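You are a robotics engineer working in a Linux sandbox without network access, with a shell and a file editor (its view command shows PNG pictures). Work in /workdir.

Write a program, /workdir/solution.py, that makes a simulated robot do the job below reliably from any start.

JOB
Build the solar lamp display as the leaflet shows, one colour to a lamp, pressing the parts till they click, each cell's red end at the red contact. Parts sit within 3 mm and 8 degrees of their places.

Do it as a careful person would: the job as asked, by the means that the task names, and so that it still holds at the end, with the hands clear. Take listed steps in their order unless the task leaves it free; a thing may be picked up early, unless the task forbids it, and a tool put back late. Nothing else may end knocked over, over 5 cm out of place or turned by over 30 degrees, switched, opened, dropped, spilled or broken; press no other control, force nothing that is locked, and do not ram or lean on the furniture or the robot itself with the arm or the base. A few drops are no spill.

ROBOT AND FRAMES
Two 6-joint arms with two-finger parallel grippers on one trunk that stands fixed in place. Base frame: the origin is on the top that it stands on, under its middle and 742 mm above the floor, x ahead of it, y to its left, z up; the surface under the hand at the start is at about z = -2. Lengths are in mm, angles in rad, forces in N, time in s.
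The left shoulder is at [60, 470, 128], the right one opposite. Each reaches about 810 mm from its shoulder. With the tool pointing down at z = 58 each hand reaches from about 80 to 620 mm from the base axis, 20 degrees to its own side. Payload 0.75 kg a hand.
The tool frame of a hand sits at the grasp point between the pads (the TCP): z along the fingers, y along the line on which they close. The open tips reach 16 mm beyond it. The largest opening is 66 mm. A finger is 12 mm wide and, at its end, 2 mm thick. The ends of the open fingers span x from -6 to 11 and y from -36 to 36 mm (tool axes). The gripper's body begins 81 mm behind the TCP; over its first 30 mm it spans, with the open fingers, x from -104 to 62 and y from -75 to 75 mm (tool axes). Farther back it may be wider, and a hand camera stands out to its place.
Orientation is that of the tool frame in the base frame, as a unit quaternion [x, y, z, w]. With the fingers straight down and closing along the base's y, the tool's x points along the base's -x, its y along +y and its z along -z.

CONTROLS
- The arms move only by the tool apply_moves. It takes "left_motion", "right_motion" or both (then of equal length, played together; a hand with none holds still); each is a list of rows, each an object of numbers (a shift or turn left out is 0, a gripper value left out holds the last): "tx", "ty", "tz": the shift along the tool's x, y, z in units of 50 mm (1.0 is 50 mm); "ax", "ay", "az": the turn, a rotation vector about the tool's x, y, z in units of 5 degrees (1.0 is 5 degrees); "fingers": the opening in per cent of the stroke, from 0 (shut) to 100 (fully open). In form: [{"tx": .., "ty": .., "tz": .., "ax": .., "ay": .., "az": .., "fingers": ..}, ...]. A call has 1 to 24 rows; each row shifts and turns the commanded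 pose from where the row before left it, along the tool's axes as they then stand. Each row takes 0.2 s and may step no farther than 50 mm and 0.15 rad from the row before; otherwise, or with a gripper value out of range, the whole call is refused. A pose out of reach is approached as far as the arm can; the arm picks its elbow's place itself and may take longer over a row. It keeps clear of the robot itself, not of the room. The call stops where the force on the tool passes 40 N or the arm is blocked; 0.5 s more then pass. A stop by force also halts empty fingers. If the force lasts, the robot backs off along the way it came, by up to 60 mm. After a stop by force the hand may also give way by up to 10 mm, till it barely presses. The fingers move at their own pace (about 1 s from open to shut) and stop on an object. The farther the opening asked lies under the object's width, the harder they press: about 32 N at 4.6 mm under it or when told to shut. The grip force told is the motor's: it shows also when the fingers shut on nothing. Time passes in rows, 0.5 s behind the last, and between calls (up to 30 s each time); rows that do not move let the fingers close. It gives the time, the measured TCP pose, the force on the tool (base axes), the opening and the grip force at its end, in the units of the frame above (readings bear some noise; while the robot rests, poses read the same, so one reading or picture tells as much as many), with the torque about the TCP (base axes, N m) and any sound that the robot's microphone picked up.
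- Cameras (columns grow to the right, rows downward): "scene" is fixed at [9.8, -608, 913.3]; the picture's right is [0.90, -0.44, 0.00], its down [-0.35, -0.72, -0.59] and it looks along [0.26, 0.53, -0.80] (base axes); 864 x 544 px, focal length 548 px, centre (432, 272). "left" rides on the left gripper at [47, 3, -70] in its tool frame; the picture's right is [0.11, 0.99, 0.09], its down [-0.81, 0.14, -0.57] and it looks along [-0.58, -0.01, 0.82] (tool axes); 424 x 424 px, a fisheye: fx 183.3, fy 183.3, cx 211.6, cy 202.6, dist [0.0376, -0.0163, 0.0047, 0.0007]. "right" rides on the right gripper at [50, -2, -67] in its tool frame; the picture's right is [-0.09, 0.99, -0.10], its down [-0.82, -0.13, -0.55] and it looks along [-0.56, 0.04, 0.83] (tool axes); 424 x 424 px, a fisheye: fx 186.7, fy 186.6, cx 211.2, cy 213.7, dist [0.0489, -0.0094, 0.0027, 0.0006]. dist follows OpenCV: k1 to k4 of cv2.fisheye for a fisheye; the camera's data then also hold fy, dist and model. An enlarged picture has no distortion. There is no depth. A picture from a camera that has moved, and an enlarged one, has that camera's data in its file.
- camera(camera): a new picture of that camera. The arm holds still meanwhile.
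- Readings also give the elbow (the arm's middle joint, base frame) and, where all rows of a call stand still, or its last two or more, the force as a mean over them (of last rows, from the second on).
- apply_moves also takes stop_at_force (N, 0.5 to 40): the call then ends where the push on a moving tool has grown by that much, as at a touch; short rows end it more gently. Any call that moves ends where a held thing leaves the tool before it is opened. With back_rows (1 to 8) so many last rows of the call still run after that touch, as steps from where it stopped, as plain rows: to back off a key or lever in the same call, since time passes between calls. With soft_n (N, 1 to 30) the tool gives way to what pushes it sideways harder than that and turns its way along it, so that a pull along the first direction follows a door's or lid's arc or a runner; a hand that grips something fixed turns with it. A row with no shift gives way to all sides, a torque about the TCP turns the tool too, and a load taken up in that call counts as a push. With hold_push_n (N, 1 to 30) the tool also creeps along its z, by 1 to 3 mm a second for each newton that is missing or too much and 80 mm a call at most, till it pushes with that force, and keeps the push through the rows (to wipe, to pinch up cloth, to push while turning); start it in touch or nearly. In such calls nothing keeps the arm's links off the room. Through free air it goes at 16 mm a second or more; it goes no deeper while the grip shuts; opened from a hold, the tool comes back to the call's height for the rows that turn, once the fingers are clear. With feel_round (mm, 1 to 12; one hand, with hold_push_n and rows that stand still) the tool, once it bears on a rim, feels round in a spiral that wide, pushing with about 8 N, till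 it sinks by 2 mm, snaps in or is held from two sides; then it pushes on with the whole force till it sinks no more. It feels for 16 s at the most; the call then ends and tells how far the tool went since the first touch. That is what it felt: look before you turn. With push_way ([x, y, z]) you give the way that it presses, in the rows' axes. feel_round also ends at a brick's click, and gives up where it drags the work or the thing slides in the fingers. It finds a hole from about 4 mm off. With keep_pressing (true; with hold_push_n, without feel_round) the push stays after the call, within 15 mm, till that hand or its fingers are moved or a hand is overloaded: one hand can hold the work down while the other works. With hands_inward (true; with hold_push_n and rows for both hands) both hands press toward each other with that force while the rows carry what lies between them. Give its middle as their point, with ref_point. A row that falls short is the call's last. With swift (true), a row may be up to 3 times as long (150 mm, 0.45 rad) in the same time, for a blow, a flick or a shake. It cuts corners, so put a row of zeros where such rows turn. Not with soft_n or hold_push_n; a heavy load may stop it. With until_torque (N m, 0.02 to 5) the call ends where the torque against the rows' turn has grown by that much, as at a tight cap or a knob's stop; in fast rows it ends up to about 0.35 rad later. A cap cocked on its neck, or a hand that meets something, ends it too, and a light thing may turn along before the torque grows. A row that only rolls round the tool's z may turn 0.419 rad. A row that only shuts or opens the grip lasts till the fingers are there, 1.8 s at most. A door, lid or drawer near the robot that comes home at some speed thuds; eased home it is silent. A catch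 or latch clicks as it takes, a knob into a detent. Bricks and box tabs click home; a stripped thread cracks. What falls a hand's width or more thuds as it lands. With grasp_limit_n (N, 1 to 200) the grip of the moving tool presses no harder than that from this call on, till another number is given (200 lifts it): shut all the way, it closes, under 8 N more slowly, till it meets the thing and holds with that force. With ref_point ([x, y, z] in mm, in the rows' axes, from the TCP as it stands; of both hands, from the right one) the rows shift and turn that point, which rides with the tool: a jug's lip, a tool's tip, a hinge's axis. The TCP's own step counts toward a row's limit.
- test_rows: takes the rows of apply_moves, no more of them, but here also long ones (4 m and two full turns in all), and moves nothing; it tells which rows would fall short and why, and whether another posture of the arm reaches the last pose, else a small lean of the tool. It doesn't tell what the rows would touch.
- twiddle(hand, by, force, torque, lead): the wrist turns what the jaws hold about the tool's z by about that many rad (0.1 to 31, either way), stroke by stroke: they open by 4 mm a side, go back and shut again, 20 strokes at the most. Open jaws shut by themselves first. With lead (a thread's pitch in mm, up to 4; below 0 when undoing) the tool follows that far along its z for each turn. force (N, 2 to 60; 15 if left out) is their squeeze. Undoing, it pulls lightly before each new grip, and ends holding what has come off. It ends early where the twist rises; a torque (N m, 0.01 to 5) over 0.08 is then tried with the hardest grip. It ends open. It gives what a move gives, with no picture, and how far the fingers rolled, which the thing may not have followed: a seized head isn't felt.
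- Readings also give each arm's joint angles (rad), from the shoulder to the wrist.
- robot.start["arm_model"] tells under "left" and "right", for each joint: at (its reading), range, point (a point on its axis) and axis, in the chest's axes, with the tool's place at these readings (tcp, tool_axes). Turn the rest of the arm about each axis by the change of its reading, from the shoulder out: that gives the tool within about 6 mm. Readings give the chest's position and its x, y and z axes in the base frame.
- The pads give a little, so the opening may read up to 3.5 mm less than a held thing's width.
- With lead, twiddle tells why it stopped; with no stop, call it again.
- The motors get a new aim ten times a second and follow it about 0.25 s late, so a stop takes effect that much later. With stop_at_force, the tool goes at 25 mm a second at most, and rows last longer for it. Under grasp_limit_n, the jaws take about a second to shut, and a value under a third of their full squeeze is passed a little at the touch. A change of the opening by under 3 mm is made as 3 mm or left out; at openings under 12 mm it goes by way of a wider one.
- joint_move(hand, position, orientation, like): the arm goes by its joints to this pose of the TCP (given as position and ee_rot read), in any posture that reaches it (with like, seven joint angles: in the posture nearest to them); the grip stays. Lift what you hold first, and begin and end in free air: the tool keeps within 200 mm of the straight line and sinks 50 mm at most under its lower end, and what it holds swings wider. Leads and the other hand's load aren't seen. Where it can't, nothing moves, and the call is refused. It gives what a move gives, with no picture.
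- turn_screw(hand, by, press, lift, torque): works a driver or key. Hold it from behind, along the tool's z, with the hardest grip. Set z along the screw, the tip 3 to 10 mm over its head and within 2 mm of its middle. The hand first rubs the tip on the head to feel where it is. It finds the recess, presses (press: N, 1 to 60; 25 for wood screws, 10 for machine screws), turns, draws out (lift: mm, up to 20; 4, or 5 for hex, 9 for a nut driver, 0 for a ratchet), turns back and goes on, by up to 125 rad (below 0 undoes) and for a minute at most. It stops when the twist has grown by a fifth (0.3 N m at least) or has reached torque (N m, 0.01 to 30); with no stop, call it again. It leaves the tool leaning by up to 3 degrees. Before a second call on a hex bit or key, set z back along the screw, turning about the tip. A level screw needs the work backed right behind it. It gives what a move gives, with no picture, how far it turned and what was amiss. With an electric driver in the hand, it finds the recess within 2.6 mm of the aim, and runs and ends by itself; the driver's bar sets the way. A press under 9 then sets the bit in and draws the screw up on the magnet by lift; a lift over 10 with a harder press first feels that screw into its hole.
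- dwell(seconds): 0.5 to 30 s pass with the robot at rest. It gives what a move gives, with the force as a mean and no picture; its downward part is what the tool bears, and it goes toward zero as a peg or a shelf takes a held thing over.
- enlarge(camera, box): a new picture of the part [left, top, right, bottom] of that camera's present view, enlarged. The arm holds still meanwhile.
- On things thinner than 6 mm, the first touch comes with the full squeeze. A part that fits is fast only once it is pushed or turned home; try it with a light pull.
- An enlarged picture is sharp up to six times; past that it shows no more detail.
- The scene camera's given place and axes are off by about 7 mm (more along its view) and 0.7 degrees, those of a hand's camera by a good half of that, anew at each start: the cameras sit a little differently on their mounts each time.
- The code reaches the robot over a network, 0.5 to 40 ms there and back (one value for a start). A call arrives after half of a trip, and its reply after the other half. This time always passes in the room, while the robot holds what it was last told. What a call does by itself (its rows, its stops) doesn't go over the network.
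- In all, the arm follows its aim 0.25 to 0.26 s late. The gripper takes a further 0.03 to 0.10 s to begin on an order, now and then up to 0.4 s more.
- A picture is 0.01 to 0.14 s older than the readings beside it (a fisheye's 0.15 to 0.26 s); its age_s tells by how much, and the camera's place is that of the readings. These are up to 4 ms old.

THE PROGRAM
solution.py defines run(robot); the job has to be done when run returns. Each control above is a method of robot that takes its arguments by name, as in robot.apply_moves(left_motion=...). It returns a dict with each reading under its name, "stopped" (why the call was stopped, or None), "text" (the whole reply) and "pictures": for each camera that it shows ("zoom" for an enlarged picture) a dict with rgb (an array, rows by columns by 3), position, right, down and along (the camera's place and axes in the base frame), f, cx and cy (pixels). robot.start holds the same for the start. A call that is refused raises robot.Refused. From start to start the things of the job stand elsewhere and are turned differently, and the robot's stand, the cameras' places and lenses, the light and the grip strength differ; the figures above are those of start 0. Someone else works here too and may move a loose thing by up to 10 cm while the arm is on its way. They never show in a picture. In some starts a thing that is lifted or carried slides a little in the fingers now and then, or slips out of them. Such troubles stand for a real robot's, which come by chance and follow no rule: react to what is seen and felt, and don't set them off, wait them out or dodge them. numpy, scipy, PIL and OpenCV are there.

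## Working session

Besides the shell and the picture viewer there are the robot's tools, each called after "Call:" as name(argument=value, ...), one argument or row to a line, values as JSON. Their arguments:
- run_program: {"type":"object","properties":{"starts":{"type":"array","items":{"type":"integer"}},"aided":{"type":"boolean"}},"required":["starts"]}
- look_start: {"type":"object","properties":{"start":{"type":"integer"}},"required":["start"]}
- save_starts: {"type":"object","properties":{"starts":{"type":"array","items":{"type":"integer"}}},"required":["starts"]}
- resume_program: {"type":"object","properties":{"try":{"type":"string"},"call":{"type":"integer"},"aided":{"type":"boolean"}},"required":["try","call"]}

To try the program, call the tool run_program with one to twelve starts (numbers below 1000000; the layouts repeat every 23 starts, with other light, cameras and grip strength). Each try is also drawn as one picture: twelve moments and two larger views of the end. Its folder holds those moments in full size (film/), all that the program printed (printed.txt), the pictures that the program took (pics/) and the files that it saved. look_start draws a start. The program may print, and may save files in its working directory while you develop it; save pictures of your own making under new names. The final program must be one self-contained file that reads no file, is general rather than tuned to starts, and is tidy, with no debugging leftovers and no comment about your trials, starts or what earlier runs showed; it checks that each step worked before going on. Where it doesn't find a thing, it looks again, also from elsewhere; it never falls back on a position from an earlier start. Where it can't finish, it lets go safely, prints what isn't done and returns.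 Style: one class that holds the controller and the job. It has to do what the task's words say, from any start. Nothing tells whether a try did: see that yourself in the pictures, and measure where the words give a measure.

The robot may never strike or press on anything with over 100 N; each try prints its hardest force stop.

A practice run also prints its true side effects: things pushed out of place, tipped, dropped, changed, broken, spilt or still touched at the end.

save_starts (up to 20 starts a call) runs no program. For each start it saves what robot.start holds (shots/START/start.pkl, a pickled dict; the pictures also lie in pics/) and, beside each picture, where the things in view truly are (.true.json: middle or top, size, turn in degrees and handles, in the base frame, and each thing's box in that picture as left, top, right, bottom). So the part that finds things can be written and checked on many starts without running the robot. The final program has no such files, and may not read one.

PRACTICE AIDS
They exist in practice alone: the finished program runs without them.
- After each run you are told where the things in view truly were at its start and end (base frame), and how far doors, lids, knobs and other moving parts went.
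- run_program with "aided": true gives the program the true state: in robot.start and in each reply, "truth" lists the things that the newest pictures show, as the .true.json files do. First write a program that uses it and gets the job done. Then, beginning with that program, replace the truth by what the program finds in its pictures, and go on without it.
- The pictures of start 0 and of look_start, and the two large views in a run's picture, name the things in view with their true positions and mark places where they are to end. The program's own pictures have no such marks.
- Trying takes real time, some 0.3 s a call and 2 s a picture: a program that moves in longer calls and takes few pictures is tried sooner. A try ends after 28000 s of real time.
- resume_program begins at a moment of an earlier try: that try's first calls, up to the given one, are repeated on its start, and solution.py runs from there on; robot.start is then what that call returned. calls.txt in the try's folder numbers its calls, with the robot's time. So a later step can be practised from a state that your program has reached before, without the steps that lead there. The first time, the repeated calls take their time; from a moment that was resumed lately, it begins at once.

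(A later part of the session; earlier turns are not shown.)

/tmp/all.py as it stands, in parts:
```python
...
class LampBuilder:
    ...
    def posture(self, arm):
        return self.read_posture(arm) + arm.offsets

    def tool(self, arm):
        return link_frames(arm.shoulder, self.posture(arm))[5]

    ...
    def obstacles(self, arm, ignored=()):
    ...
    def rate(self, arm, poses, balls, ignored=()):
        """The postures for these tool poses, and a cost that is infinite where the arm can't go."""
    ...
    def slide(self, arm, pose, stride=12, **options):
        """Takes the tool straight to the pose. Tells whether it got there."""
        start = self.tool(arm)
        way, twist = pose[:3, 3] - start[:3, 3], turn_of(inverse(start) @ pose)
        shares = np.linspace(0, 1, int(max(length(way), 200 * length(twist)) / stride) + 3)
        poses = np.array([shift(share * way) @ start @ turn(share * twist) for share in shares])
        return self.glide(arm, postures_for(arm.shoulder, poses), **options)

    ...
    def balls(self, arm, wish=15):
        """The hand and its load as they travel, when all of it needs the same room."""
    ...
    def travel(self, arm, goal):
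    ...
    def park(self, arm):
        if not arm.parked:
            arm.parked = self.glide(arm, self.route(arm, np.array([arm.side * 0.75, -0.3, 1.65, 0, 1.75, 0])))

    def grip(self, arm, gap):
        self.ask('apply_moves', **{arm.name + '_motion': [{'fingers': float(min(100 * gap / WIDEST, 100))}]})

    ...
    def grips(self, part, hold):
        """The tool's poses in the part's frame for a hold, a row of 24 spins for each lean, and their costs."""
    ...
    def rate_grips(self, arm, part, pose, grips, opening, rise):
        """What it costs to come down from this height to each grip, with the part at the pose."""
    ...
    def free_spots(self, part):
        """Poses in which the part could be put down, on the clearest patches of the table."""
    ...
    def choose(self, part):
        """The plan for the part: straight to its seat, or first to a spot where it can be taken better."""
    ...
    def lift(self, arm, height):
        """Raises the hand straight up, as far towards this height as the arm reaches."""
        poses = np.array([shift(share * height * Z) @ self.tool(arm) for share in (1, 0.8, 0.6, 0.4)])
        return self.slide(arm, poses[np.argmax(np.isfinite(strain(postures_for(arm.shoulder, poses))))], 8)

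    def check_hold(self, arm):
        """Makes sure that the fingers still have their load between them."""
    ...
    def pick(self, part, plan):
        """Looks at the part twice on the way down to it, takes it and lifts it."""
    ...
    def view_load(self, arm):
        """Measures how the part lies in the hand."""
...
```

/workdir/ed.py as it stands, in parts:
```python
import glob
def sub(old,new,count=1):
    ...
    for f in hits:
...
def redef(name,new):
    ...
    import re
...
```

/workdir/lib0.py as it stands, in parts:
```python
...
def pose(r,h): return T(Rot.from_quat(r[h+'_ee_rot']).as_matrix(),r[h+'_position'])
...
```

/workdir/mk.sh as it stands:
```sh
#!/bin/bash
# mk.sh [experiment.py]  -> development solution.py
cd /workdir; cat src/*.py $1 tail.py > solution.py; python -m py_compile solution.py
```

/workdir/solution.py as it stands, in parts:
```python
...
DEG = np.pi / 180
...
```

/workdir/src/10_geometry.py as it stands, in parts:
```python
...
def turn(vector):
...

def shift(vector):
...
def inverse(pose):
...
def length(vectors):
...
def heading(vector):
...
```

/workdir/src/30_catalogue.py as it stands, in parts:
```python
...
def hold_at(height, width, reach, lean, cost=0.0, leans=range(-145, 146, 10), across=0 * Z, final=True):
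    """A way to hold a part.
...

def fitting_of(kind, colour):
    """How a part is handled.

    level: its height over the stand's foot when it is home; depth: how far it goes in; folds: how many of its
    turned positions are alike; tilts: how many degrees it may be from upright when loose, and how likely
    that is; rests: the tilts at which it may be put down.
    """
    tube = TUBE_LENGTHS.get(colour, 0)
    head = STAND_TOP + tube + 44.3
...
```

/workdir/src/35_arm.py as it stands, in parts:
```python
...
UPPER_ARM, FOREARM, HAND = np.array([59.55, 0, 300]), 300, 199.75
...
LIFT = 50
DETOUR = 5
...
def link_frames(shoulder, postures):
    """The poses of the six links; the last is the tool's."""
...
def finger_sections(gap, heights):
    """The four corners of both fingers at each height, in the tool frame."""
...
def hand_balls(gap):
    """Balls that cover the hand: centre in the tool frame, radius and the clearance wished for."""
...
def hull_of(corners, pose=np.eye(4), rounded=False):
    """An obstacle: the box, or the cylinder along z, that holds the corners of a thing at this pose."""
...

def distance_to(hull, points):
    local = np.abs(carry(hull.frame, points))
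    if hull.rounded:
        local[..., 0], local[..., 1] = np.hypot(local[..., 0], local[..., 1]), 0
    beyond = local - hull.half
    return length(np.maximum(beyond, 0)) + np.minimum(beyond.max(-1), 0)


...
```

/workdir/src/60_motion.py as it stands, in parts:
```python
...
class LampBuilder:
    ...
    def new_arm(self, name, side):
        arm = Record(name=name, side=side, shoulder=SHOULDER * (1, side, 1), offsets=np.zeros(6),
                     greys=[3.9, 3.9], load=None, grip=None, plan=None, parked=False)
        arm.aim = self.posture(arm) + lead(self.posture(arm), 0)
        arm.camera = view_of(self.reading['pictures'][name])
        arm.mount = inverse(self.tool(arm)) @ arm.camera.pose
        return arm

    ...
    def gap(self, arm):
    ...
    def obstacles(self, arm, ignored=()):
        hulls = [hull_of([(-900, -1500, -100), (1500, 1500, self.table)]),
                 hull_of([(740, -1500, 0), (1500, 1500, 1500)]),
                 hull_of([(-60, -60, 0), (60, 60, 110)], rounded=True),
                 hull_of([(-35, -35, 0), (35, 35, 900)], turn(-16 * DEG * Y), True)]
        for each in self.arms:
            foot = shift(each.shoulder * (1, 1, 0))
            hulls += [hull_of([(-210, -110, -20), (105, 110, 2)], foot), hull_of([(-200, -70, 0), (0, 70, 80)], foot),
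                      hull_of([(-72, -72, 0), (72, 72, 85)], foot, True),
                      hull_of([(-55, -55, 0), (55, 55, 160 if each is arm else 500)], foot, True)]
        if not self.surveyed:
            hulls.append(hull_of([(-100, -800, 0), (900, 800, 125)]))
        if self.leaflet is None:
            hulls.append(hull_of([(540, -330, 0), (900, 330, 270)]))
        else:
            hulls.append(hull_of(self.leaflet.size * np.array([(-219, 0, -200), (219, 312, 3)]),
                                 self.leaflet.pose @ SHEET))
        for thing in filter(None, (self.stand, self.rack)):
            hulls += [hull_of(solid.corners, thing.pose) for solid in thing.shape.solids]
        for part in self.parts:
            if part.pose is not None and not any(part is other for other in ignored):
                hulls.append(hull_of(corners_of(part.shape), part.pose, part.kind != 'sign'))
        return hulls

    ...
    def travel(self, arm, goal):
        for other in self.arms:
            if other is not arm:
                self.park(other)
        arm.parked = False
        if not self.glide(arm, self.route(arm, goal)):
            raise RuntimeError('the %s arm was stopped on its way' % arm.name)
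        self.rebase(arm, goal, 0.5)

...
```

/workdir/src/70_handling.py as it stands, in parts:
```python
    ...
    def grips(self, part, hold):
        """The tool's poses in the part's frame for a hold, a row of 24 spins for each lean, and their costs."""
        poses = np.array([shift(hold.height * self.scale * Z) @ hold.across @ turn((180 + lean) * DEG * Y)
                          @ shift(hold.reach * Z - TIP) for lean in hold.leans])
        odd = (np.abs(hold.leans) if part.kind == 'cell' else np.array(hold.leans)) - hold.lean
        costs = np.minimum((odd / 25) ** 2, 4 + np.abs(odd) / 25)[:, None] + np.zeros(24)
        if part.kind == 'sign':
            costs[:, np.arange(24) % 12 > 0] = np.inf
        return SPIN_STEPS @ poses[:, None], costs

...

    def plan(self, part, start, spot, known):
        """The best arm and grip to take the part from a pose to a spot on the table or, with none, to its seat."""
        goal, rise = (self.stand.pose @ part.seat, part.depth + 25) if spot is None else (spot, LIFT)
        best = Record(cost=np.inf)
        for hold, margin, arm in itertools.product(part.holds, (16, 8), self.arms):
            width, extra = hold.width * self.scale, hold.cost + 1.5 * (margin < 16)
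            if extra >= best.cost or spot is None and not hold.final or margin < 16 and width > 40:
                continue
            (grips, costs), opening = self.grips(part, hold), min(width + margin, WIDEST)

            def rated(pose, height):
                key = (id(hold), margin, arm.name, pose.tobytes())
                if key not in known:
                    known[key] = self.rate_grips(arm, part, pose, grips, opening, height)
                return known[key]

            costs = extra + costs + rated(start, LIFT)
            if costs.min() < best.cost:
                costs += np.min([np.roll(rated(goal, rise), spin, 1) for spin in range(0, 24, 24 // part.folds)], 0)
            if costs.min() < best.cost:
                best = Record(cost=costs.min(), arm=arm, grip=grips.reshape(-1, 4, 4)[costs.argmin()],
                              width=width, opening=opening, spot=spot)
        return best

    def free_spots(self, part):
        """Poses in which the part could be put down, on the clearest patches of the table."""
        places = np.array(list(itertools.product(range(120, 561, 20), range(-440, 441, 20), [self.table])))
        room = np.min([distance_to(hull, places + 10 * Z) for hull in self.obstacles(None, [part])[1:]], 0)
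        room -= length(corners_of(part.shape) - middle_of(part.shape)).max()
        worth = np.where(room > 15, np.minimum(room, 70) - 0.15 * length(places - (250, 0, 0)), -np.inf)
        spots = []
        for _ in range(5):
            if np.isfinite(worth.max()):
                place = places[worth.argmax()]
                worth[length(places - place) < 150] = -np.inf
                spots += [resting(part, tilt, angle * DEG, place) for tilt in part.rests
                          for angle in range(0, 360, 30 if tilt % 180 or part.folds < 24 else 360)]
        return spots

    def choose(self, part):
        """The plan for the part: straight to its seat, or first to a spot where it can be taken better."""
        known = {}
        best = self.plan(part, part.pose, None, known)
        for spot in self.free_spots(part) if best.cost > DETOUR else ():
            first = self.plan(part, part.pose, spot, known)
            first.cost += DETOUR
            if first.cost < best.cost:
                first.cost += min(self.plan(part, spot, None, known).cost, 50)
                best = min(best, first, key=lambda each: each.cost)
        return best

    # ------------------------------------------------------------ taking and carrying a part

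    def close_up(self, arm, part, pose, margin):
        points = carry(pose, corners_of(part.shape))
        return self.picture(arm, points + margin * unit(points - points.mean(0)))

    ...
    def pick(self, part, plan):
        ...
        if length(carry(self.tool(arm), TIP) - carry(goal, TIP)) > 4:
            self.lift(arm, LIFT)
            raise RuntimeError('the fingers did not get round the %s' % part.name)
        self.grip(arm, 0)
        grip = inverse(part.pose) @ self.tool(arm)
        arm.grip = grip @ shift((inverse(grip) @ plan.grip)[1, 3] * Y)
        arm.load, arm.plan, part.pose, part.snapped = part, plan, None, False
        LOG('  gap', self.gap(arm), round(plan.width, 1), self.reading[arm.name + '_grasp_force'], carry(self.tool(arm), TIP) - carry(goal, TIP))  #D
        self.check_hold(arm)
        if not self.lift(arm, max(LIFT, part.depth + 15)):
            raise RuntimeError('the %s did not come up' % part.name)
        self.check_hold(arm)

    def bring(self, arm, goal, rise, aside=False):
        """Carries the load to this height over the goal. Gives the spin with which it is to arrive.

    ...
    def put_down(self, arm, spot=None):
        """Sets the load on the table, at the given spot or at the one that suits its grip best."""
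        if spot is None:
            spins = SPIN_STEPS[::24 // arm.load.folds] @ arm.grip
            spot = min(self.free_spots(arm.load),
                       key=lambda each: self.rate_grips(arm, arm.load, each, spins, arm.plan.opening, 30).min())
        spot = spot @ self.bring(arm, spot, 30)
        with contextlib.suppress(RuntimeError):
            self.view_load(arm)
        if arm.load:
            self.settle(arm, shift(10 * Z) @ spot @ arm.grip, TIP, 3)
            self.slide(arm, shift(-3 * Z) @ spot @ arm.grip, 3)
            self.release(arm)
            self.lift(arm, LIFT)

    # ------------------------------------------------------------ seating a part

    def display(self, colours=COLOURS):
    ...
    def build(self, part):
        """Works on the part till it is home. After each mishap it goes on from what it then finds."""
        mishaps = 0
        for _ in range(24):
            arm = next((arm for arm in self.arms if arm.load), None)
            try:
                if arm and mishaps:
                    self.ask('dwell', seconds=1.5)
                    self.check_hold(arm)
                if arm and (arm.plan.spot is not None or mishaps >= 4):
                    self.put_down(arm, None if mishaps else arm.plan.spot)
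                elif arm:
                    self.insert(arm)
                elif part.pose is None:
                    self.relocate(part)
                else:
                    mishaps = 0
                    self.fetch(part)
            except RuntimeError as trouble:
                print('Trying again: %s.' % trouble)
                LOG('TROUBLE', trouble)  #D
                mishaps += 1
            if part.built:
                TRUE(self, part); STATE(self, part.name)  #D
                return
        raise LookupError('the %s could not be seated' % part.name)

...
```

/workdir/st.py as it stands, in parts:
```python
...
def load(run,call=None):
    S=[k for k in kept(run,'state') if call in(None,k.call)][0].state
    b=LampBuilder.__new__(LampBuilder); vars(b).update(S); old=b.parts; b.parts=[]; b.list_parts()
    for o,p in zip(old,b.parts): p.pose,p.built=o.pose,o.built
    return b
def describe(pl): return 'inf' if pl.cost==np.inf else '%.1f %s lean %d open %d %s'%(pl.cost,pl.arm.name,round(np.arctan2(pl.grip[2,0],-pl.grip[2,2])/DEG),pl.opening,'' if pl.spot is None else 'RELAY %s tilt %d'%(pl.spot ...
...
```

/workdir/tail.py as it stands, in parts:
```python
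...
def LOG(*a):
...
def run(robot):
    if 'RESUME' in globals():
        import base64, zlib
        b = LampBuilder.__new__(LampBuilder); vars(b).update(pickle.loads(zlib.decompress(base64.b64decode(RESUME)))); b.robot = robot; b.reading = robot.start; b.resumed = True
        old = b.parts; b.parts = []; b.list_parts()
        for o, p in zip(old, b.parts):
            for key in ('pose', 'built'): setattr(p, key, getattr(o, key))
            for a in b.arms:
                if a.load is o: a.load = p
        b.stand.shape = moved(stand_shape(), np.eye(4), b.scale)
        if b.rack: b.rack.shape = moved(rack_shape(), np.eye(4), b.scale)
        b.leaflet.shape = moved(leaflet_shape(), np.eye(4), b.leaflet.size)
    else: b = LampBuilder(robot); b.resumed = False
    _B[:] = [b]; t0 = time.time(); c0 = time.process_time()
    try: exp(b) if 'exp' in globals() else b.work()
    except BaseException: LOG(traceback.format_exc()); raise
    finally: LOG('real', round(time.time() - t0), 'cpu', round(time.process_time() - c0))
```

```bash
cd /workdir && export OPENBLAS_NUM_THREADS=1 && cat > /tmp/s1.py <<'E'
from st import *
for run in ('016_start4','016_start10'):
    b=load(run)
    for p in b.parts[:-1]: p.built=True; p.pose=b.stand.pose@p.seat
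    p=b.parts[-1]
    print(run,'sign',p.pose[:3,3],heading(p.pose[:,0])/DEG,'stand',b.stand.pose[:3,3],heading(b.stand.pose[:,0])/DEG,(b.stand.pose@p.seat)[:3,3], b.scale)
    for hold in p.holds:
      for arm in b.arms:
        g,c=b.grips(p,hold); op=hold.width+16
        print(arm.name,list(hold.leans))
        print(' start',b.rate_grips(arm,p,p.pose,g,op,LIFT)[:,::12].T)
        print(' goal',b.rate_grips(arm,p,b.stand.pose@p.seat,g,op,55)[:,::12].T)
E
python /tmp/s1.py; python - <<'E'
import json
for s in (0,4):
    for t in json.load(open('/workdir/shots/%d/pics/000_scene.true.json'%s)): 
        if isinstance(t,dict) and ('sign' in t['name'] or 'stand' in t['name']): print(t)
E
```

```text
016_start4 sign [365.14 242.04  -0.12] -0.7348432821690686 stand [317.19   7.37  -7.54] -88.00700075964818 [ 321.9  -128.     20.56] 1.0033535196876504
left [-85, -75, -65, -55, -45, -35, -25, -15, -5, 5, 15, 25, 35, 45, 55, 65, 75, 85]
 start [[2.27 0.46 0.05 0.38 1.82 3.03 2.37 0.53 0.03 0.03 0.03 0.03 0.15 0.78  inf  inf  inf  inf]
 [ inf  inf  inf  inf  inf 0.18 0.03 0.03 0.03 0.04 1.28 2.86 2.73 1.24 0.06 0.06  inf  inf]]
 goal [[inf inf inf inf inf inf inf inf inf inf inf inf inf inf inf inf inf inf]
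 [inf inf inf inf inf inf inf inf inf inf inf inf inf inf inf inf inf inf]]
right [-85, -75, -65, -55, -45, -35, -25, -15, -5, 5, 15, 25, 35, 45, 55, 65, 75, 85]
 start [[inf inf inf inf inf inf inf inf inf inf inf inf inf inf inf inf inf inf]
 [inf inf inf inf inf inf inf inf inf inf inf inf inf inf inf inf inf inf]]
 goal [[ inf  inf  inf  inf  inf  inf  inf  inf  inf  inf 0.37 0.   0.   0.   0.   0.   0.03  inf]
 [0.   0.   0.   0.   0.   0.   0.   0.   0.57  inf  inf  inf  inf  inf  inf  inf  inf  inf]]
left [-75, -65, 65, 75]
 start [[inf inf inf inf]
 [inf inf inf inf]]
 goal [[inf inf inf inf]
 [inf inf inf inf]]
right [-75, -65, 65, 75]
 start [[inf inf inf inf]
 [inf inf inf inf]]
 goal [[0.8  0.01  inf  inf]
 [ inf  inf 0.5   inf]]
016_start10 sign [380.8  335.04   0.15] -3.7827077937721336 stand [317.78  67.37  -6.99] -88.87013482313051 [320.24 -57.39  18.89] 0.924331921236406
left [-85, -75, -65, -55, -45, -35, -25, -15, -5, 5, 15, 25, 35, 45, 55, 65, 75, 85]
 start [[ inf 1.52 0.48 0.63 0.91 0.49 0.07 0.   0.   0.   0.   0.   0.15 0.87  inf  inf  inf  inf]
 [ inf  inf  inf  inf  inf  inf 0.64 0.41 0.14 0.   0.   0.08 0.53 0.92 0.62 0.53  inf  inf]]
 goal [[inf inf inf inf inf inf inf inf inf inf inf inf inf inf inf inf inf inf]
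 [inf inf inf inf inf inf inf inf inf inf inf inf inf inf inf inf inf inf]]
right [-85, -75, -65, -55, -45, -35, -25, -15, -5, 5, 15, 25, 35, 45, 55, 65, 75, 85]
 start [[inf inf inf inf inf inf inf inf inf inf inf inf inf inf inf inf inf inf]
 [inf inf inf inf inf inf inf inf inf inf inf inf inf inf inf inf inf inf]]
 goal [[ inf  inf  inf  inf  inf  inf  inf  inf  inf  inf 1.02 0.   0.   0.03 0.01 0.   1.12  inf]
 [0.   0.   0.   0.01 0.03 0.   0.   0.   0.    inf  inf  inf  inf  inf  inf  inf  inf  inf]]
left [-75, -65, 65, 75]
 start [[inf inf inf inf]
 [inf inf inf inf]]
 goal [[1.01 0.    inf  inf]
 [ inf  inf 1.34  inf]]
right [-75, -65, 65, 75]
 start [[inf inf inf inf]
 [inf inf inf inf]]
 goal [[0.96 0.    inf  inf]
 [ inf  inf 1.33  inf]]
```

View /workdir/start0/pics/000_scene.png

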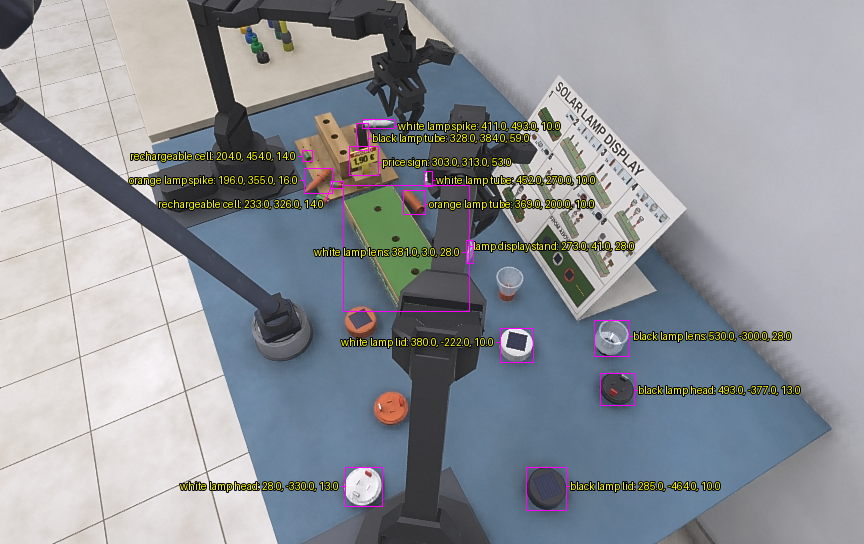

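```bash
cd /workdir && ls shots/0 shots/0/pics && python - <<'E'
import json,glob,numpy as np
for s in range(12):
    T={}
    for f in glob.glob('/workdir/shots/%d/**/*.true.json'%s,recursive=True):
        d=json.load(open(f)); d=d if isinstance(d,list) else d.get('things',d)
        for t in d: T[t['name']]=t
    if s==0: print(T['price sign'])
    S=T['lamp display stand']; k=S['size'][0]/360; a=np.radians(S['yaw']); slot=np.array(S['centre'][:2])+135*k*np.array([np.cos(a),np.sin(a)])
    G=T.get('price sign')
    print(s,S['centre'],S['yaw'],'slot',slot.round(),'L',np.hypot(*(slot-(60,470))).round(),'R',np.hypot(*(slot-(60,-470))).round(),'sign',G and (G['centre'],G['yaw'],G['size']))
E
```

```text
shots/0:
pics
start.pkl

shots/0/pics:
000_left.json
000_left.png
000_left.true.json
000_right.json
000_right.png
000_right.true.json
000_scene.json
000_scene.png
000_scene.true.json
{'name': 'price sign', 'centre': [303.0, 313.0, 53.0], 'size': [62.0, 4.0, 94.0], 'yaw': -2.0, 'tilt': 2, 'foot_top_z': [7.0, 100.0], 'box': [283, 76, 334, 140]}
0 [273.0, 41.0, 28.0] -91.0 slot [271. -99.] L 607.0 R 426.0 sign ([303.0, 313.0, 53.0], -2.0, [62.0, 4.0, 94.0])
1 [288.0, -109.0, 26.0] 124.0 slot [218.  -5.] L 500.0 R 491.0 sign ([372.0, 141.0, 48.0], 6.0, [56.0, 4.0, 84.0])
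2 [339.0, -58.0, 27.0] -83.0 slot [ 357. -202.] L 735.0 R 400.0 sign ([378.0, 186.0, 53.0], 9.0, [65.0, 4.0, 97.0])
3 [315.0, -35.0, 21.0] -27.0 slot [431. -94.] L 675.0 R 528.0 sign ([393.0, 154.0, 44.0], 4.0, [58.0, 4.0, 86.0])
4 [319.0, 8.0, 25.0] -88.0 slot [ 324. -128.] L 654.0 R 432.0 sign ([368.0, 246.0, 49.0], 0.0, [60.0, 4.0, 91.0])
5 [348.0, 32.0, 22.0] -171.0 slot [217.  11.] L 485.0 R 506.0 sign ([373.0, 233.0, 45.0], -3.0, [59.0, 4.0, 89.0])
6 [378.0, -86.0, 26.0] 61.0 slot [444.  34.] L 581.0 R 634.0 sign ([388.0, 161.0, 50.0], 1.0, [61.0, 4.0, 91.0])
7 [310.0, -24.0, 24.0] 1.0 slot [446. -22.] L 625.0 R 592.0 sign ([319.0, 179.0, 48.0], 1.0, [61.0, 4.0, 91.0])
8 [268.0, 137.0, 21.0] -13.0 slot [406. 105.] L 503.0 R 671.0 sign ([420.0, 333.0, 46.0], -5.0, [63.0, 4.0, 95.0])
9 [321.0, -6.0, 28.0] -96.0 slot [ 307. -135.] L 654.0 R 416.0 sign ([428.0, 227.0, 51.0], -2.0, [58.0, 4.0, 87.0])
10 [318.0, 67.0, 25.0] -89.0 slot [320. -58.] L 588.0 R 487.0 sign ([382.0, 333.0, 47.0], -4.0, [55.0, 4.0, 83.0])
11 [305.0, -135.0, 22.0] -90.0 slot [ 305. -268.] L 778.0 R 317.0 sign ([388.0, 137.0, 46.0], -6.0, [59.0, 4.0, 89.0])
```

```bash
cd /workdir && export OPENBLAS_NUM_THREADS=1 && cat > /tmp/p1.py <<'E'
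from ed import *
redef('hold_at','''def hold_at(height, width, reach, lean, cost=0.0, leans=range(-145, 146, 10), across=0 * Z, final=True, aside=0):
    """A way to hold a part.

    The pads close at this height, on its axis or aside of it, and their tips go past that point by the reach.
    Leans are the angles in degrees between tool and axis; lean is the best. Only a final hold can seat the part.
    """
    return Record(point=np.array([aside, 0, height]), width=width, reach=reach, lean=lean, cost=cost, leans=leans,
                  across=turn(across), final=final)
''')
sub('''def fitting_of(kind, colour):''','''# Holds near an end of the sign's board, which leave its middle to the other hand.
OFFERS = [hold_at(72, 4, 5, 55, 0, range(15, 76, 10), aside=21), hold_at(72, 4, 5, -65, 1, range(-75, -24, 10), aside=-21)]


def fitting_of(kind, colour):''')
sub("shift(hold.height * self.scale * Z) @ hold.across","shift(hold.point * self.scale) @ hold.across")
sub('''def distance_to(hull, points):''','''def arm_hulls(shoulder, posture, gap):
    """A forearm and its hand as obstacles."""
    frames, sections = link_frames(shoulder, posture), finger_sections(gap, [16.2, 6, -8, -30, -60])
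    return [hull_of([(-35, -35, 0), (35, 35, FOREARM)], frames[2], True),
            *(hull_of(sections[:, i:i + 2].reshape(-1, 3), frames[5]) for i in range(4)),
            *(hull_of([ball[:3] - ball[3], ball[:3] + ball[3]], frames[5], True) for ball in hand_balls(gap) if ball[3])]


def distance_to(hull, points):''')
sub("load=None, grip=None, plan=None, parked=False)","load=None, grip=None, plan=None, station=None, parked=False)")
sub('''                      hull_of([(-55, -55, 0), (55, 55, 160 if each is arm else 500)], foot, True)]
''','''                      hull_of([(-55, -55, 0), (55, 55, 160 if each is arm else 500)], foot, True)]
            if each is not arm and each.station is not None:
                hulls += arm_hulls(each.shoulder, each.station, self.gap(each))
''')
sub('''            if other is not arm:
                self.park(other)''','''            if other is not arm and not other.load:
                self.park(other)''')
sub('''    def plan(self, part, start, spot, known):''','''    def plan(self, part, start, spot, known, arms=None, holds=None):''')
sub("itertools.product(part.holds, (16, 8), self.arms)","itertools.product(holds or part.holds, (16, 8), arms or self.arms)")
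sub("width=width, opening=opening, spot=spot)","width=width, opening=opening, spot=spot, taker=None)")
sub('''    def free_spots(self, part):
        """Poses in which the part could be put down, on the clearest patches of the table."""''','''    def free_spots(self, part, tilts):
        """Poses in which the part could be put down at these tilts, on the clearest patches of the table."""''')
sub("for tilt in part.rests\n","for tilt in tilts\n")
redef('choose','''    def choose(self, part):
        """The plan for the part: straight to its seat, or first to the other hand or to a better spot."""
        known = {}
        best = self.plan(part, part.pose, None, known)
        for giver, taker in (self.arms, self.arms[::-1]) if part.kind == 'sign' else ():
            first = self.plan(part, part.pose, part.pose, known, [giver], OFFERS)
            second = self.plan(part, self.stand.pose @ part.seat, None, known, [taker])
            first.cost, first.taker = DETOUR + first.cost / 4 + second.cost, taker
            best = min(best, first, key=lambda each: each.cost)
        for spot in self.free_spots(part, part.rests) if best.cost > DETOUR else ():
            first = self.plan(part, part.pose, spot, known)
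            first.cost += DETOUR
            if first.cost < best.cost:
                first.cost += min(self.plan(part, spot, None, known).cost, 50)
                best = min(best, first, key=lambda each: each.cost)
        return best
''')
sub('''        self.check_hold(arm)
        if not self.lift(arm, max(LIFT, part.depth + 15)):''','''        self.check_hold(arm)
        for giver in self.arms:
            if giver is not arm and giver.load:
                self.grip(giver, giver.plan.opening)
                giver.load = None
                self.slide(giver, self.tool(giver) @ shift(-50 * Z))
        if not self.lift(arm, max(LIFT, part.depth + 15)):''')
sub('''            spot = min(self.free_spots(arm.load),
                       key=lambda each: self.rate_grips(arm, arm.load, each, spins, arm.plan.opening, 30).min())
''','''            options = [(extra + self.rate_grips(arm, arm.load, each, spins, arm.plan.opening, 30).min(), each)
                       for extra, tilts in ((0, arm.load.rests), (20, arm.load.tilts))
                       for each in self.free_spots(arm.load, tilts)]
            spot = min(options, key=lambda each: each[0])[1]
''')
sub('''    # ------------------------------------------------------------ seating a part
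''','''    def pass_on(self, giver):
        """Holds the load out, low over the table if there is room, and lets the other hand take it."""
        part, taker, best = giver.load, giver.plan.taker, (np.inf, None)
        try:
            for height, spot in itertools.product((15, 140, 290), self.free_spots(part, (0,))):
                pose = shift(height * Z) @ spot
                (giver.station,), (cost,) = self.rate(giver, (pose @ giver.grip)[None], self.balls(giver, 14), [part])
                cost += height / 100 + self.rate(giver, (pose @ giver.grip @ shift(-50 * Z))[None], hand_balls(40))[1][0]
                if cost < best[0]:
                    cost += self.plan(part, pose, None, {}, [taker]).cost
                    best = min(best, (cost, giver.station), key=lambda each: each[0])
            if best[1] is None:
                raise RuntimeError('there is no room to hand the %s over' % part.name)
            self.travel(giver, best[1])
            self.view_load(giver)
            giver.station, part.pose = self.posture(giver), self.tool(giver) @ inverse(giver.grip)
            plan = self.plan(part, part.pose, None, {}, [taker])
            LOG('  pass', round(best[0], 1), round(plan.cost, 1), part.pose[:3, 3], round(heading(part.pose[:, 0]) / DEG), plan.cost < np.inf and round(np.arctan2(plan.grip[2, 0], -plan.grip[2, 2]) / DEG))  #D
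            if not np.isfinite(plan.cost):
                raise RuntimeError('the %s hand cannot take the %s over' % (taker.name, part.name))
            self.pick(part, plan)
            taker.station = self.posture(taker)
            self.park(giver)
        finally:
            giver.station = taker.station = part.pose = None

    # ------------------------------------------------------------ seating a part
''')
sub('''                if arm and (arm.plan.spot is not None or mishaps >= 4):''','''                if arm and arm.plan.taker and mishaps < 4:
                    self.pass_on(arm)
                elif arm and (arm.plan.spot is not None or mishaps >= 4):''')
sub("worth = np.where(room > 15, np.minimum(room, 70) - 0.15 * length(places - (250, 0, 0)), -np.inf)","worth = np.where(room >= min(15, room.max()), np.minimum(room, 70) - 0.15 * length(places - (250, 0, 0)), -np.inf)")
E
python /tmp/p1.py && sed -i 's/    return b$/    for a in b.arms: a.station=None\n    return b/' st.py && sed -i "s/        old = b.parts; b.parts = \[\]; b.list_parts()/&\n        for a in b.arms: a.station = None/" tail.py && python st.py 016_start4 016_start10 | grep -E "sign|RELAY" ; ./mk.sh
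```

```text
white cell 9.2 left lean 60 open 30 RELAY [167.02 152.17  -0.52] tilt 90 1.9s
price sign 5.0 left lean 55 open 20 RELAY [365.14 242.04  -0.12] tilt 2 0.7s
black head 5.0 right lean -25 open 66 RELAY [160.   -80.    -6.99] tilt 0 2.2s
black cell 9.6 left lean 0 open 41 RELAY [167.06 -40.    -0.52] tilt 90 0.8s
price sign 5.3 left lean 55 open 19 RELAY [380.8  335.04   0.15] tilt 0 0.9s
```

```bash
cd /workdir && export OPENBLAS_NUM_THREADS=1 && cat > /tmp/s2.py <<'E'
from st import *
class Stop(Exception): pass
for run in ('016_start4','016_start10'):
    b=load(run)
    for p in b.parts[:-1]: p.built=True; p.pose=b.stand.pose@p.seat
    p=b.parts[-1]; pl=b.choose(p); a=pl.arm
    a.load,a.plan,a.grip,p.pose=p,pl,pl.grip,None
    b.reading={'left_finger_gap':3,'right_finger_gap':66}
    Q={}
    b.travel=lambda arm,q: Q.__setitem__(arm.name,q)
    b.posture=lambda arm: Q[arm.name]
    b.view_load=lambda arm: None
    def pick(part,plan): print(describe(plan)); raise Stop
    b.pick=pick
    t=time.time()
    try: b.pass_on(a)
    except Stop: pass
    print(time.time()-t,Q)
E
python /tmp/s2.py
```

```text
  pass 0.2 0.0 [120.   140.     7.46] -120 -35
0.0 right lean -35 open 20 
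0.6013612747192383 {'left': array([-0.79, -0.07,  2.54, -1.34,  0.95, -0.84])}
  pass 0.3 0.0 [140.   120.     8.01] -120 -35
0.0 right lean -35 open 19 
0.7811212539672852 {'left': array([-0.8 ,  0.02,  2.44, -1.34,  0.94, -0.84])}
```

Call:
run_program(
  starts=[0,4],
  aided=true,
)

```text
start 0: the program ran to its end; ended at 1090 s after 866 calls; force stops 0; side effects: none; picture: runs/018_start0/film.png
truly, at the start (base frame, mm): lamp display stand middle [273.0, 41.0, 28.0], turned -91.0 degrees; price sign middle [303.0, 313.0, 53.0], turned -2.0 degrees; black lamp spike middle [391.0, 90.0, 9.0], turned -46.0 degrees; black lamp tube middle [328.0, 384.0, 59.0], turned -12.0 degrees; black lamp lens middle [530.0, -300.0, 28.0], turned 98.0 degrees; black lamp head middle [493.0, -377.0, 13.0], turned -159.0 degrees; rechargeable cell middle [204.0, 454.0, 14.0], turned 94.0 degrees; black lamp lid middle [285.0, -464.0, 10.0], turned 173.0 degrees; white lamp spike middle [411.0, 493.0, 10.0], turned -56.0 degrees; white lamp tube middle [452.0, 270.0, 10.0], turned 50.0 degrees; white lamp lens middle [381.0, 3.0, 28.0], turned -98.0 degrees; white lamp head middle [28.0, -330.0, 13.0], turned 35.0 degrees; rechargeable cell middle [233.0, 326.0, 14.0], turned -36.0 degrees; white lamp lid middle [380.0, -222.0, 10.0], turned -132.0 degrees; orange lamp spike middle [196.0, 355.0, 16.0], turned -83.0 degrees; orange lamp tube middle [369.0, 200.0, 10.0], turned -84.0 degrees
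truly, at the end (base frame, mm): lamp display stand middle [273.0, 41.0, 28.0], turned -91.0 degrees; price sign middle [303.0, 313.0, 53.0], turned -2.0 degrees; black lamp spike middle [274.0, 171.0, 48.0], turned 10.0 degrees; black lamp tube middle [274.0, 171.0, 117.0], turned -28.0 degrees; black lamp lens middle [274.0, 171.0, 185.0], turned 73.0 degrees; black lamp head middle [493.0, -377.0, 13.0], turned -159.0 degrees; rechargeable cell middle [204.0, 454.0, 14.0], turned 94.0 degrees; black lamp lid middle [285.0, -464.0, 10.0], turned 173.0 degrees; white lamp spike middle [273.0, 77.0, 48.0], turned 170.0 degrees; white lamp tube middle [273.0, 77.0, 108.0], turned 29.0 degrees; white lamp lens middle [273.0, 77.0, 166.0], turned -121.0 degrees; rechargeable cell middle [233.0, 326.0, 14.0], turned -36.0 degrees; white lamp lid middle [380.0, -222.0, 10.0], turned -132.0 degrees; orange lamp spike middle [272.0, -16.0, 48.0], turned -119.0 degrees; orange lamp tube middle [272.0, -16.0, 98.0], turned 178.0 degrees; orange lamp lens middle [272.0, -16.0, 148.0], turned 151.0 degrees
Trying again: the black lens is not where it was.
Trying again: the black lens did not go into its seat.
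Trying again: the black lens did not go into its seat.
Trying again: the orange head did not go into its seat.
Trying again: the orange head did not go into its seat.
Trying again: the orange head did not go into its seat.
Trying again: the orange head did not go into its seat.
Trying again: the orange head did not go into its seat.
Trying again: the orange head did not go into its seat.
Trying again: the orange head did not go into its seat.
Trying again: the orange head did not go into its seat.
Trying again: the orange head did not go into its seat.
Trying again: the orange head did not go into its seat.
Trying again: the orange head did not go into its seat.
Trying again: the orange head did not go into its seat.
Trying again: the orange head did not go into its seat.
Trying again: the orange head did not go into its seat.
Trying again: the orange head did not go into its seat.
Trying again: the orange head did not go into its seat.
Stopping: the orange head could not be seated.
Not done: orange head, white head, black head, orange cell, white cell, black cell, orange lid, white lid, black lid, price sign.

start 4: the program ran to its end; ended at 1305 s after 1005 calls; force stops 0; side effects: none; picture: runs/018_start4/film.png
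truly, at the start (base frame, mm): lamp display stand middle [319.0, 8.0, 25.0], turned -88.0 degrees; price sign middle [368.0, 246.0, 49.0], turned 0.0 degrees; black lamp spike middle [473.0, 198.0, 5.0], turned -93.0 degrees; black lamp tube middle [408.0, 302.0, 54.0], turned 145.0 degrees; black lamp lens middle [132.0, -219.0, 25.0], turned -145.0 degrees; black lamp head middle [517.0, -165.0, 10.0], turned 158.0 degrees; rechargeable cell middle [114.0, 322.0, 3.0], turned 17.0 degrees; black lamp lid middle [288.0, -466.0, 7.0], turned 10.0 degrees; white lamp spike middle [474.0, 298.0, 5.0], turned 65.0 degrees; white lamp tube middle [404.0, 492.0, 7.0], turned -50.0 degrees; white lamp lens middle [322.0, -283.0, 25.0], turned -31.0 degrees; white lamp head middle [135.0, -319.0, 10.0], turned 132.0 degrees; rechargeable cell middle [67.0, 248.0, 3.0], turned -115.0 degrees; white lamp lid middle [420.0, -529.0, 7.0], turned -94.0 degrees; orange lamp spike middle [282.0, 482.0, 5.0], turned 8.0 degrees; orange lamp tube middle [455.0, 99.0, 7.0], turned -131.0 degrees
truly, at the end (base frame, mm): lamp display stand middle [319.0, 8.0, 25.0], turned -88.0 degrees; price sign middle [367.0, 246.0, 49.0], turned 0.0 degrees; black lamp spike middle [314.0, 134.0, 44.0], turned 179.0 degrees; black lamp tube middle [314.0, 134.0, 111.0], turned 118.0 degrees; black lamp lens middle [314.0, 134.0, 177.0], turned -44.0 degrees; black lamp head middle [140.0, 160.0, 10.0], turned 29.0 degrees; rechargeable cell middle [114.0, 322.0, 3.0], turned 17.0 degrees; black lamp lid middle [288.0, -466.0, 7.0], turned 10.0 degrees; white lamp spike middle [318.0, 43.0, 44.0], turned 52.0 degrees; white lamp tube middle [318.0, 43.0, 102.0], turned -180.0 degrees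; white lamp lens middle [318.0, 43.0, 158.0], turned 102.0 degrees; white lamp head middle [318.0, 43.0, 195.0], turned -88.0 degrees; rechargeable cell middle [67.0, 248.0, 3.0], turned -115.0 degrees; white lamp lid middle [420.0, -529.0, 7.0], turned -94.0 degrees; orange lamp spike middle [322.0, -47.0, 44.0], turned -162.0 degrees; orange lamp tube middle [322.0, -47.0, 93.0], turned -179.0 degrees
Trying again: the white lens is not where it was.
Trying again: the black lens did not go into its seat.
Trying again: the black lens did not go into its seat.
Trying again: the white head did not go into its seat.
Trying again: the black head did not go into its seat.
Trying again: the black head did not go into its seat.
Trying again: the black head did not go into its seat.
Trying again: the black head did not go into its seat.
Trying again: the black head did not go into its seat.
Trying again: the black head did not go into its seat.
Trying again: the black head did not go into its seat.
Trying again: the black head did not go into its seat.
Trying again: the black head did not go into its seat.
Trying again: the black head did not go into its seat.
Trying again: the black head did not go into its seat.
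Trying again: the black head did not go into its seat.
Trying again: the black head did not go into its seat.
Trying again: the black head did not go into its seat.
Trying again: the black head did not go into its seat.
Trying again: the black head did not go into its seat.
Stopping: the black head could not be seated.
Not done: black head, orange cell, white cell, black cell, orange lid, white lid, black lid, price sign.
```

```bash
cd /workdir && grep -v rivals runs/018_start0/log.txt | cut -c1-150 | awk '/surveyed/{f=1} f' | grep -v -E "  (see|gap) " | head -150
```

```text
 225.8 #139 STATE surveyed
 225.8 #139 orange spike cost 5.1 left lean -75 open 33 
 252.5 #151   down [-1.2 -0.2  0.8]
 263.8 #157   held 0.75 [-0.1  0.1  0.2] [ 0.  0. -0.]
 263.8 #159   seat 0.79 0.86 48 [-0.5 -0.3  0.6] [-0.1  0.4  0.4] [-0.7 -0.2  0.4]
 270.7 #165   held 0.77 [-0.   0.1  0.1] [ 0. -0.  0.]
 270.7 #167   seat 0.79 0.85 48 [-0.6 -0.5  0.6] [-0.1  0.4  0.4] [-0.7 -0.2  0.3]
 270.7 #167   hover [ 0.5 -0.5  8.3]
 272.6 #168   enter [ 0.3  0.  45.5] [0.2, -2.1, 1.7]
 275.7 #169   down [ 0.6 -0.2  1.5] [0.3, -1.1, 2.1]
 277.8 #172   press True 18 [-0.7, -7.6, 21.5] [-0.2  0.4 -1.9]
 282.6 #177   after 0.8 0.43 [ 0.5 -0.2 -0.3] [-0.1 -0.3  0. ]
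 282.6 #177   TRUE orange spike [0.9 0.  0.1] -27 0
 282.6 #177 STATE orange spike
 282.6 #177 white spike cost 0.6 left lean -65 open 33 
 298.6 #187   down [0.4 0.8 1.5]
 310.7 #193   held 0.72 [-0.1  0.2  0.6] [-0.   0.5  0. ]
 310.7 #195   seat 0.8 0.87 48 [-0.9 -0.5  1.2] [-0.1  0.6  0.3] [-0.7  0.1  0.5]
 319.1 #202   held 0.7 [-0. -0.  0.] [-0.  -0.1 -0.1]
 319.1 #204   seat 0.8 0.86 44 [-1.1 -0.4  1.1] [-0.   0.6  0.2] [-0.8  0.1  0.5]
 319.1 #204   hover [ 0.1 -0.3  8.1]
 321.0 #205   enter [-0.5 -0.4 45.1] [-1.0, -1.1, 2.7]
 324.1 #206   down [0.7 0.2 2.1] [1.8, -1.7, 3.8]
 327.0 #210   press True 24 [3.2, -5.4, 23.5] [ 0.5 -0.3 -2.8]
 331.7 #215   after 0.8 0.37 [ 0.9 -0.4 -0.5] [ 0.  -0.6  0.1]
 331.7 #215   TRUE white spike [ 0.4 -0.6  0.1] -99 0
 331.7 #215 STATE white spike
 331.7 #215 black spike cost 8.3 left lean -85 open 32 RELAY [155.6  99.5   2.7]
 350.0 #225   down [-0.3 -0.1 -0.4]
 358.9 #230   held 0.71 [ 0.1 -0.  -0.3] [ 0.1  1.1 -0.4]
 367.1 #236 black spike cost 0.0 left lean -55 open 33 
 377.3 #245   down [-0.9 -0.7  1.6]
 380.2 #248    MOVED black spike [119.0, 122.0, 9.0] [117.0, 119.0, 8.0] 83
 389.9 #253   held 0.73 [-0.   0.4 -0.4] [-0.3 -0.5  0.6]
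 389.9 #255   seat 0.72 0.89 48 [-0.2  0.4  0. ] [ 0.  -0.2  0. ] [0.7 0.9 1.2]
 393.8 #259   held 0.74 [ 0.   0.  -0.1] [ 0.1 -0.1  0.1]
 393.8 #261   seat 0.7 0.86 43 [ 0.   0.6 -0. ] [ 0.  -0.2 -0. ] [0.6 0.8 1. ]
 395.8 #262   hover [0.1 0.9 7.7]
 397.3 #263   enter [-0.9 -0.9 45.4] [0.3, -0.5, 2.7]
 400.4 #264   down [-1.  -0.4  1.3] [0.5, -1.2, 2.7]
 402.5 #267   press True 18 [3.3, -3.5, 19.7] [-0.  -0.6 -1.9]
 407.1 #272   after 0.78 0.42 [-0.9 -0.7 -0.4] [ 0.1 -0.1  0.2]
 407.1 #272   TRUE black spike [-0.1 -1.3  0.1] 101 0
 407.1 #272 STATE black spike
 407.1 #272 orange tube cost 3.9 left lean -75 open 39 
 424.1 #282   down [-0.8 -1.1  0.5]
 434.8 #288   held 0.78 [-0.1  0.1  0.7] [-0.  -0.2 -0.2]
 434.8 #290   seat 0.72 0.73 177 [-0.4 -0.4  1.1] [-0.   0.6  0.5] [-0.2 -0.1  0.2]
 438.7 #294   held 0.77 [ 0.  0. -0.] [-0.1  0.1  0. ]
 438.7 #296   seat 0.74 0.75 196 [-0.3 -0.3  0.7] [0.1 0.5 0.6] [-0.3 -0.1  0.2]
 438.7 #296   hover [-0.3  0.1  6.6]
 440.8 #297   enter [ 0.9 -0.3 20.5] [-0.5, -2.0, 3.3]
 442.7 #298   down [0.1 0.  1.4] [0.4, 2.2, 3.5]
 444.8 #301   press True 18 [1.5, 0.3, 19.6] [ 0.1  0.1 -1.2]
 449.4 #306   after 0.77 0.72 [ 0.3 -0.3  0.3] [-0.1 -0.5  0. ]
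 449.4 #306   TRUE orange tube [-0.1 -0.   0.3] -91 0
 449.4 #306 STATE orange tube
 449.4 #306 white tube cost 0.4 left lean -65 open 39 
 465.2 #316   down [-0.  -0.4  0.3]
 474.7 #321   held 0.68 [-0.3  0.1 -0.2] [-0.1  0.3  0.2]
 474.7 #323   seat 0.65 0.86 200 [-0.5  0.1  0.2] [ 0.1 -0.4  0.2] [0.5 0.3 0.5]
 478.8 #327   held 0.68 [ 0.  0. -0.] [0.  0.1 0. ]
 478.8 #329   seat 0.66 0.84 185 [-0.6  0.2  0.2] [ 0.1 -0.4  0.2] [0.3 0.2 0.3]
 478.8 #329   hover [-0.   0.6  7.2]
 480.7 #330   enter [ 0.  -0.3 18.1] [0.4, -0.5, 3.5]
 482.4 #331   down [ 0.1 -0.6  1.2] [0.3, -0.9, 4.0]
 484.6 #334   press True 18 [3.6, -5.0, 23.2] [ 0.1  1.  -1.6]
 489.2 #339   after 0.77 0.75 [ 0.9 -0.   0.5] [-0.2  0.7 -0.2]
 489.2 #339   TRUE white tube [ 0.4 -0.6  0.9] 120 0
 489.2 #339 STATE white tube
 489.2 #339 black tube cost 0.0 left lean -55 open 39 
 495.0 #341    MOVED black tube [328.0, 384.0, 59.0] [327.0, 382.0, 59.0] 3
 496.1 #342    MOVED black tube [327.0, 382.0, 59.0] [328.0, 384.0, 59.0] 0
 501.4 #347   down [-0.6 -0.8  2. ]
 511.7 #354   held 0.71 [ 1.4  0.2 -1. ] [ 0.2  1.  -0.4]
 511.7 #356   seat 0.67 0.74 200 [-0.6  0.4  0. ] [ 0.1 -0.1  0.1] [0.1 0.2 0.4]
 515.5 #360   held 0.69 [-0.   0.  -0.1] [-0. -0. -0.]
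 515.5 #362   seat 0.65 0.75 180 [-0.3  0.1 -0.1] [-0.  -0.2  0. ] [-0.1 -0.   0.1]
 515.5 #362   hover [-0.3 -0.6  7.2]
 517.5 #363   enter [-0.4  0.4 19.2] [1.8, -0.9, 2.9]
 519.2 #364   down [ 0.1 -0.   1.8] [-0.5, 0.2, 3.6]
 520.7 #366   press True 12 [3.2, -1.0, 16.6] [-0.3  0.4 -1. ]
 525.2 #371   after 0.7 0.66 [-0.2 -0.1  1.1] [ 0.3 -0.1 -0. ]
 525.2 #371   TRUE black tube [-0.1 -1.3  0.6] 63 0
 525.2 #371 STATE black tube
 525.2 #371 orange lens cost 0.0 right lean -25 open 66 
 558.9 #390   down [0.7 0.  0.5]
 566.3 #395   held 0.55 [ 0.8 -0.3 -1. ] [ 0.3  0.2 -0.2]
 566.3 #397   seat 0.64 0.7 204 [0.3 0.3 0.5] [-0.  -0.2 -0. ] [ 0.1 -0.2  1.4]
 571.8 #402   held 0.56 [-0.1 -0.2 -0. ] [ 0.3 -0.1 -0.1]
 571.8 #404   seat 0.65 0.8 123 [0.  0.4 0.5] [-0.  -0.1 -0. ] [ 0.2 -0.1  1.3]
 571.8 #404   hover [0.3 0.3 8.8]
 573.8 #405   enter [ 0.7 -0.1  7.2] [-0.3, -0.3, 2.5]
 574.9 #406   down [1.1 0.9 1.9] [4.7, 3.8, 9.9]
 577.0 #409   press True 18 [-0.9, -2.1, 19.7] [ 0.5 -1.4 -2.7]
 581.6 #414   after 0.66 0.56 [ 0.5 -0.4  0.6] [-0.4 -0.4  0. ]
 581.6 #414 STATE orange lens
 581.6 #414 white lens cost 0.0 left lean -25 open 66 
 608.0 #429   down [ 0.5 -1.2  0.4]
 616.5 #434   held 0.52 [0.2 0.  0.2] [-0.1  0.   0. ]
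 616.5 #436   seat 0.63 0.72 204 [ 0.   0.2 -0.1] [ 0.  -0.4  0.1] [ 0.2 -0.   1.6]
 621.9 #441   held 0.5 [0.  0.2 0. ] [-0.2  0.   0.1]
 621.9 #443   seat 0.65 0.81 117 [ 0.2  0.3 -0. ] [-0.1 -0.4  0. ] [0.2 0.  2. ]
 621.9 #443   hover [0.4 0.5 5.6]
 623.9 #444   enter [ 0.3 -0.1  8.1] [0.8, -0.7, 2.8]
 625.2 #445   down [ 0.9 -0.2  1. ] [1.1, -1.0, 5.0]
 627.5 #448   press True 18 [-1.1, 0.1, 20.3] [ 0.   0.8 -1. ]
 632.0 #453   after 0.63 0.55 [ 0.2 -0.1 -0.1] [-0.1  0.1 -0. ]
 632.0 #453   TRUE white lens [ 0.4 -0.6  0.7] -30 0
 632.0 #453 STATE white lens
 632.0 #453 black lens cost 1.1 right lean -45 open 66 
 645.7 #457    MOVED black lens [530.0, -300.0, 28.0] [528.0, -297.0, 28.0] 0
 646.7 #458    MOVED black lens [528.0, -297.0, 28.0] [483.0, -235.0, 28.0] 0
 647.7 #460 TROUBLE the black lens is not where it was
 658.5 #468 black lens cost 1.1 right lean -45 open 66 
 673.8 #478   down [-1.1  0.5 -0.6]
 675.5 #479    MOVED black lens [483.0, -235.0, 28.0] [480.0, -235.0, 28.0] 0
 684.0 #483   held 0.5 [0.3 0.1 0.4] [-0.1  0.   0. ]
 684.0 #485   seat 0.64 0.63 212 [-1.6  1.5 -0. ] [-0.3  0.   0.2] [-0.1  0.2  0.3]
 687.9 #489   held 0.5 [-0.  -0.   0.1] [-0.1  0.1 -0.1]
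 687.9 #491   seat 0.66 0.63 153 [-1.6  1.7  0.2] [-0.3  0.1  0.3] [0.1 0.3 0.4]
 689.9 #492   hover [-0.2  0.7  8.7]
 691.4 #493   enter [ 0.5 -0.4 12.2] [5.7, 15.2, 4.9]
 692.7 #494 TROUBLE the black lens did not go into its seat
 696.9 #498   held 0.52 [-0.   0.1 -0. ] [-0.1 -0.  -0.1]
 696.9 #500   seat 0.62 0.63 228 [-1.4  1.8  0.2] [-0.4  0.1  0.3] [-0.1 -0.   0.4]
 705.3 #507   held 0.53 [ 0.  -0.  -0.1] [-0.1 -0.1 -0.1]
 705.3 #509   seat 0.67 0.62 177 [-1.5  1.7 -0. ] [-0.2  0.1  0.3] [-0.   0.3  0.3]
 705.3 #509   hover [-0.3 -0.5  9.8]
 707.5 #510   enter [ 0.7 -0.1 12.8] [4.8, 14.8, 4.9]
 708.9 #511 TROUBLE the black lens did not go into its seat
 713.1 #515   held 0.51 [-0.   0.1  0.1] [-0.1  0.1 -0. ]
 713.1 #517   seat 0.64 0.62 229 [-1.2  1.9  0. ] [-0.3  0.1  0.3] [-0.2 -0.1  0.5]
 717.0 #521   held 0.52 [ 0.   0.  -0.1] [-0.  -0.1  0. ]
 717.0 #523   seat 0.67 0.63 166 [-1.7  1.6 -0.3] [-0.2  0.   0.3] [-0.   0.2  0.6]
 719.1 #524   hover [-0.3  0.3  8.5]
 720.6 #525   enter [ 0.3 -0.8  9.9] [5.2, 15.4, 4.1]
 721.9 #526   down [0.9 0.6 1.9] [2.6, 8.2, 8.3]
 724.3 #529   press True 18 [-0.5, -1.4, 19.6] [-0.  -0.4 -1. ]
 729.9 #534   after 0.61 0.46 [-0.2 -0.3  0.9] [ 0.3 -0.   0.2]
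 729.9 #534   TRUE black lens [-0.1 -1.3  1. ] 164 0
 729.9 #534 STATE black lens
 729.9 #534 orange head cost 0.0 right lean -25 open 66 
 747.4 #545   down [ 0.6 -1.   0.8]
 756.7 #550   held 0.47 [-0.6 -0.   0.1] [ 0.1  0.2 -0. ]
 756.7 #552   seat 0.62 0.6 316 [0.2 0.7 1.2] [-0.1 -0.1 -0. ] [ 0.1 -0.2  0.6]
 760.7 #556   held 0.47 [-0.  0.  0.] [0. 0. 0.]
 760.7 #558   seat 0.62 0.5 255 [0.3 0.7 1.1] [-0.2 -0.2  0. ] [ 0.1 -0.3  0.7]
 760.7 #558   hover [-0.1 -0.4  7.4]
 762.7 #559   enter [0.4 1.1 5.7] [5.2, 4.0, 10.7]
```

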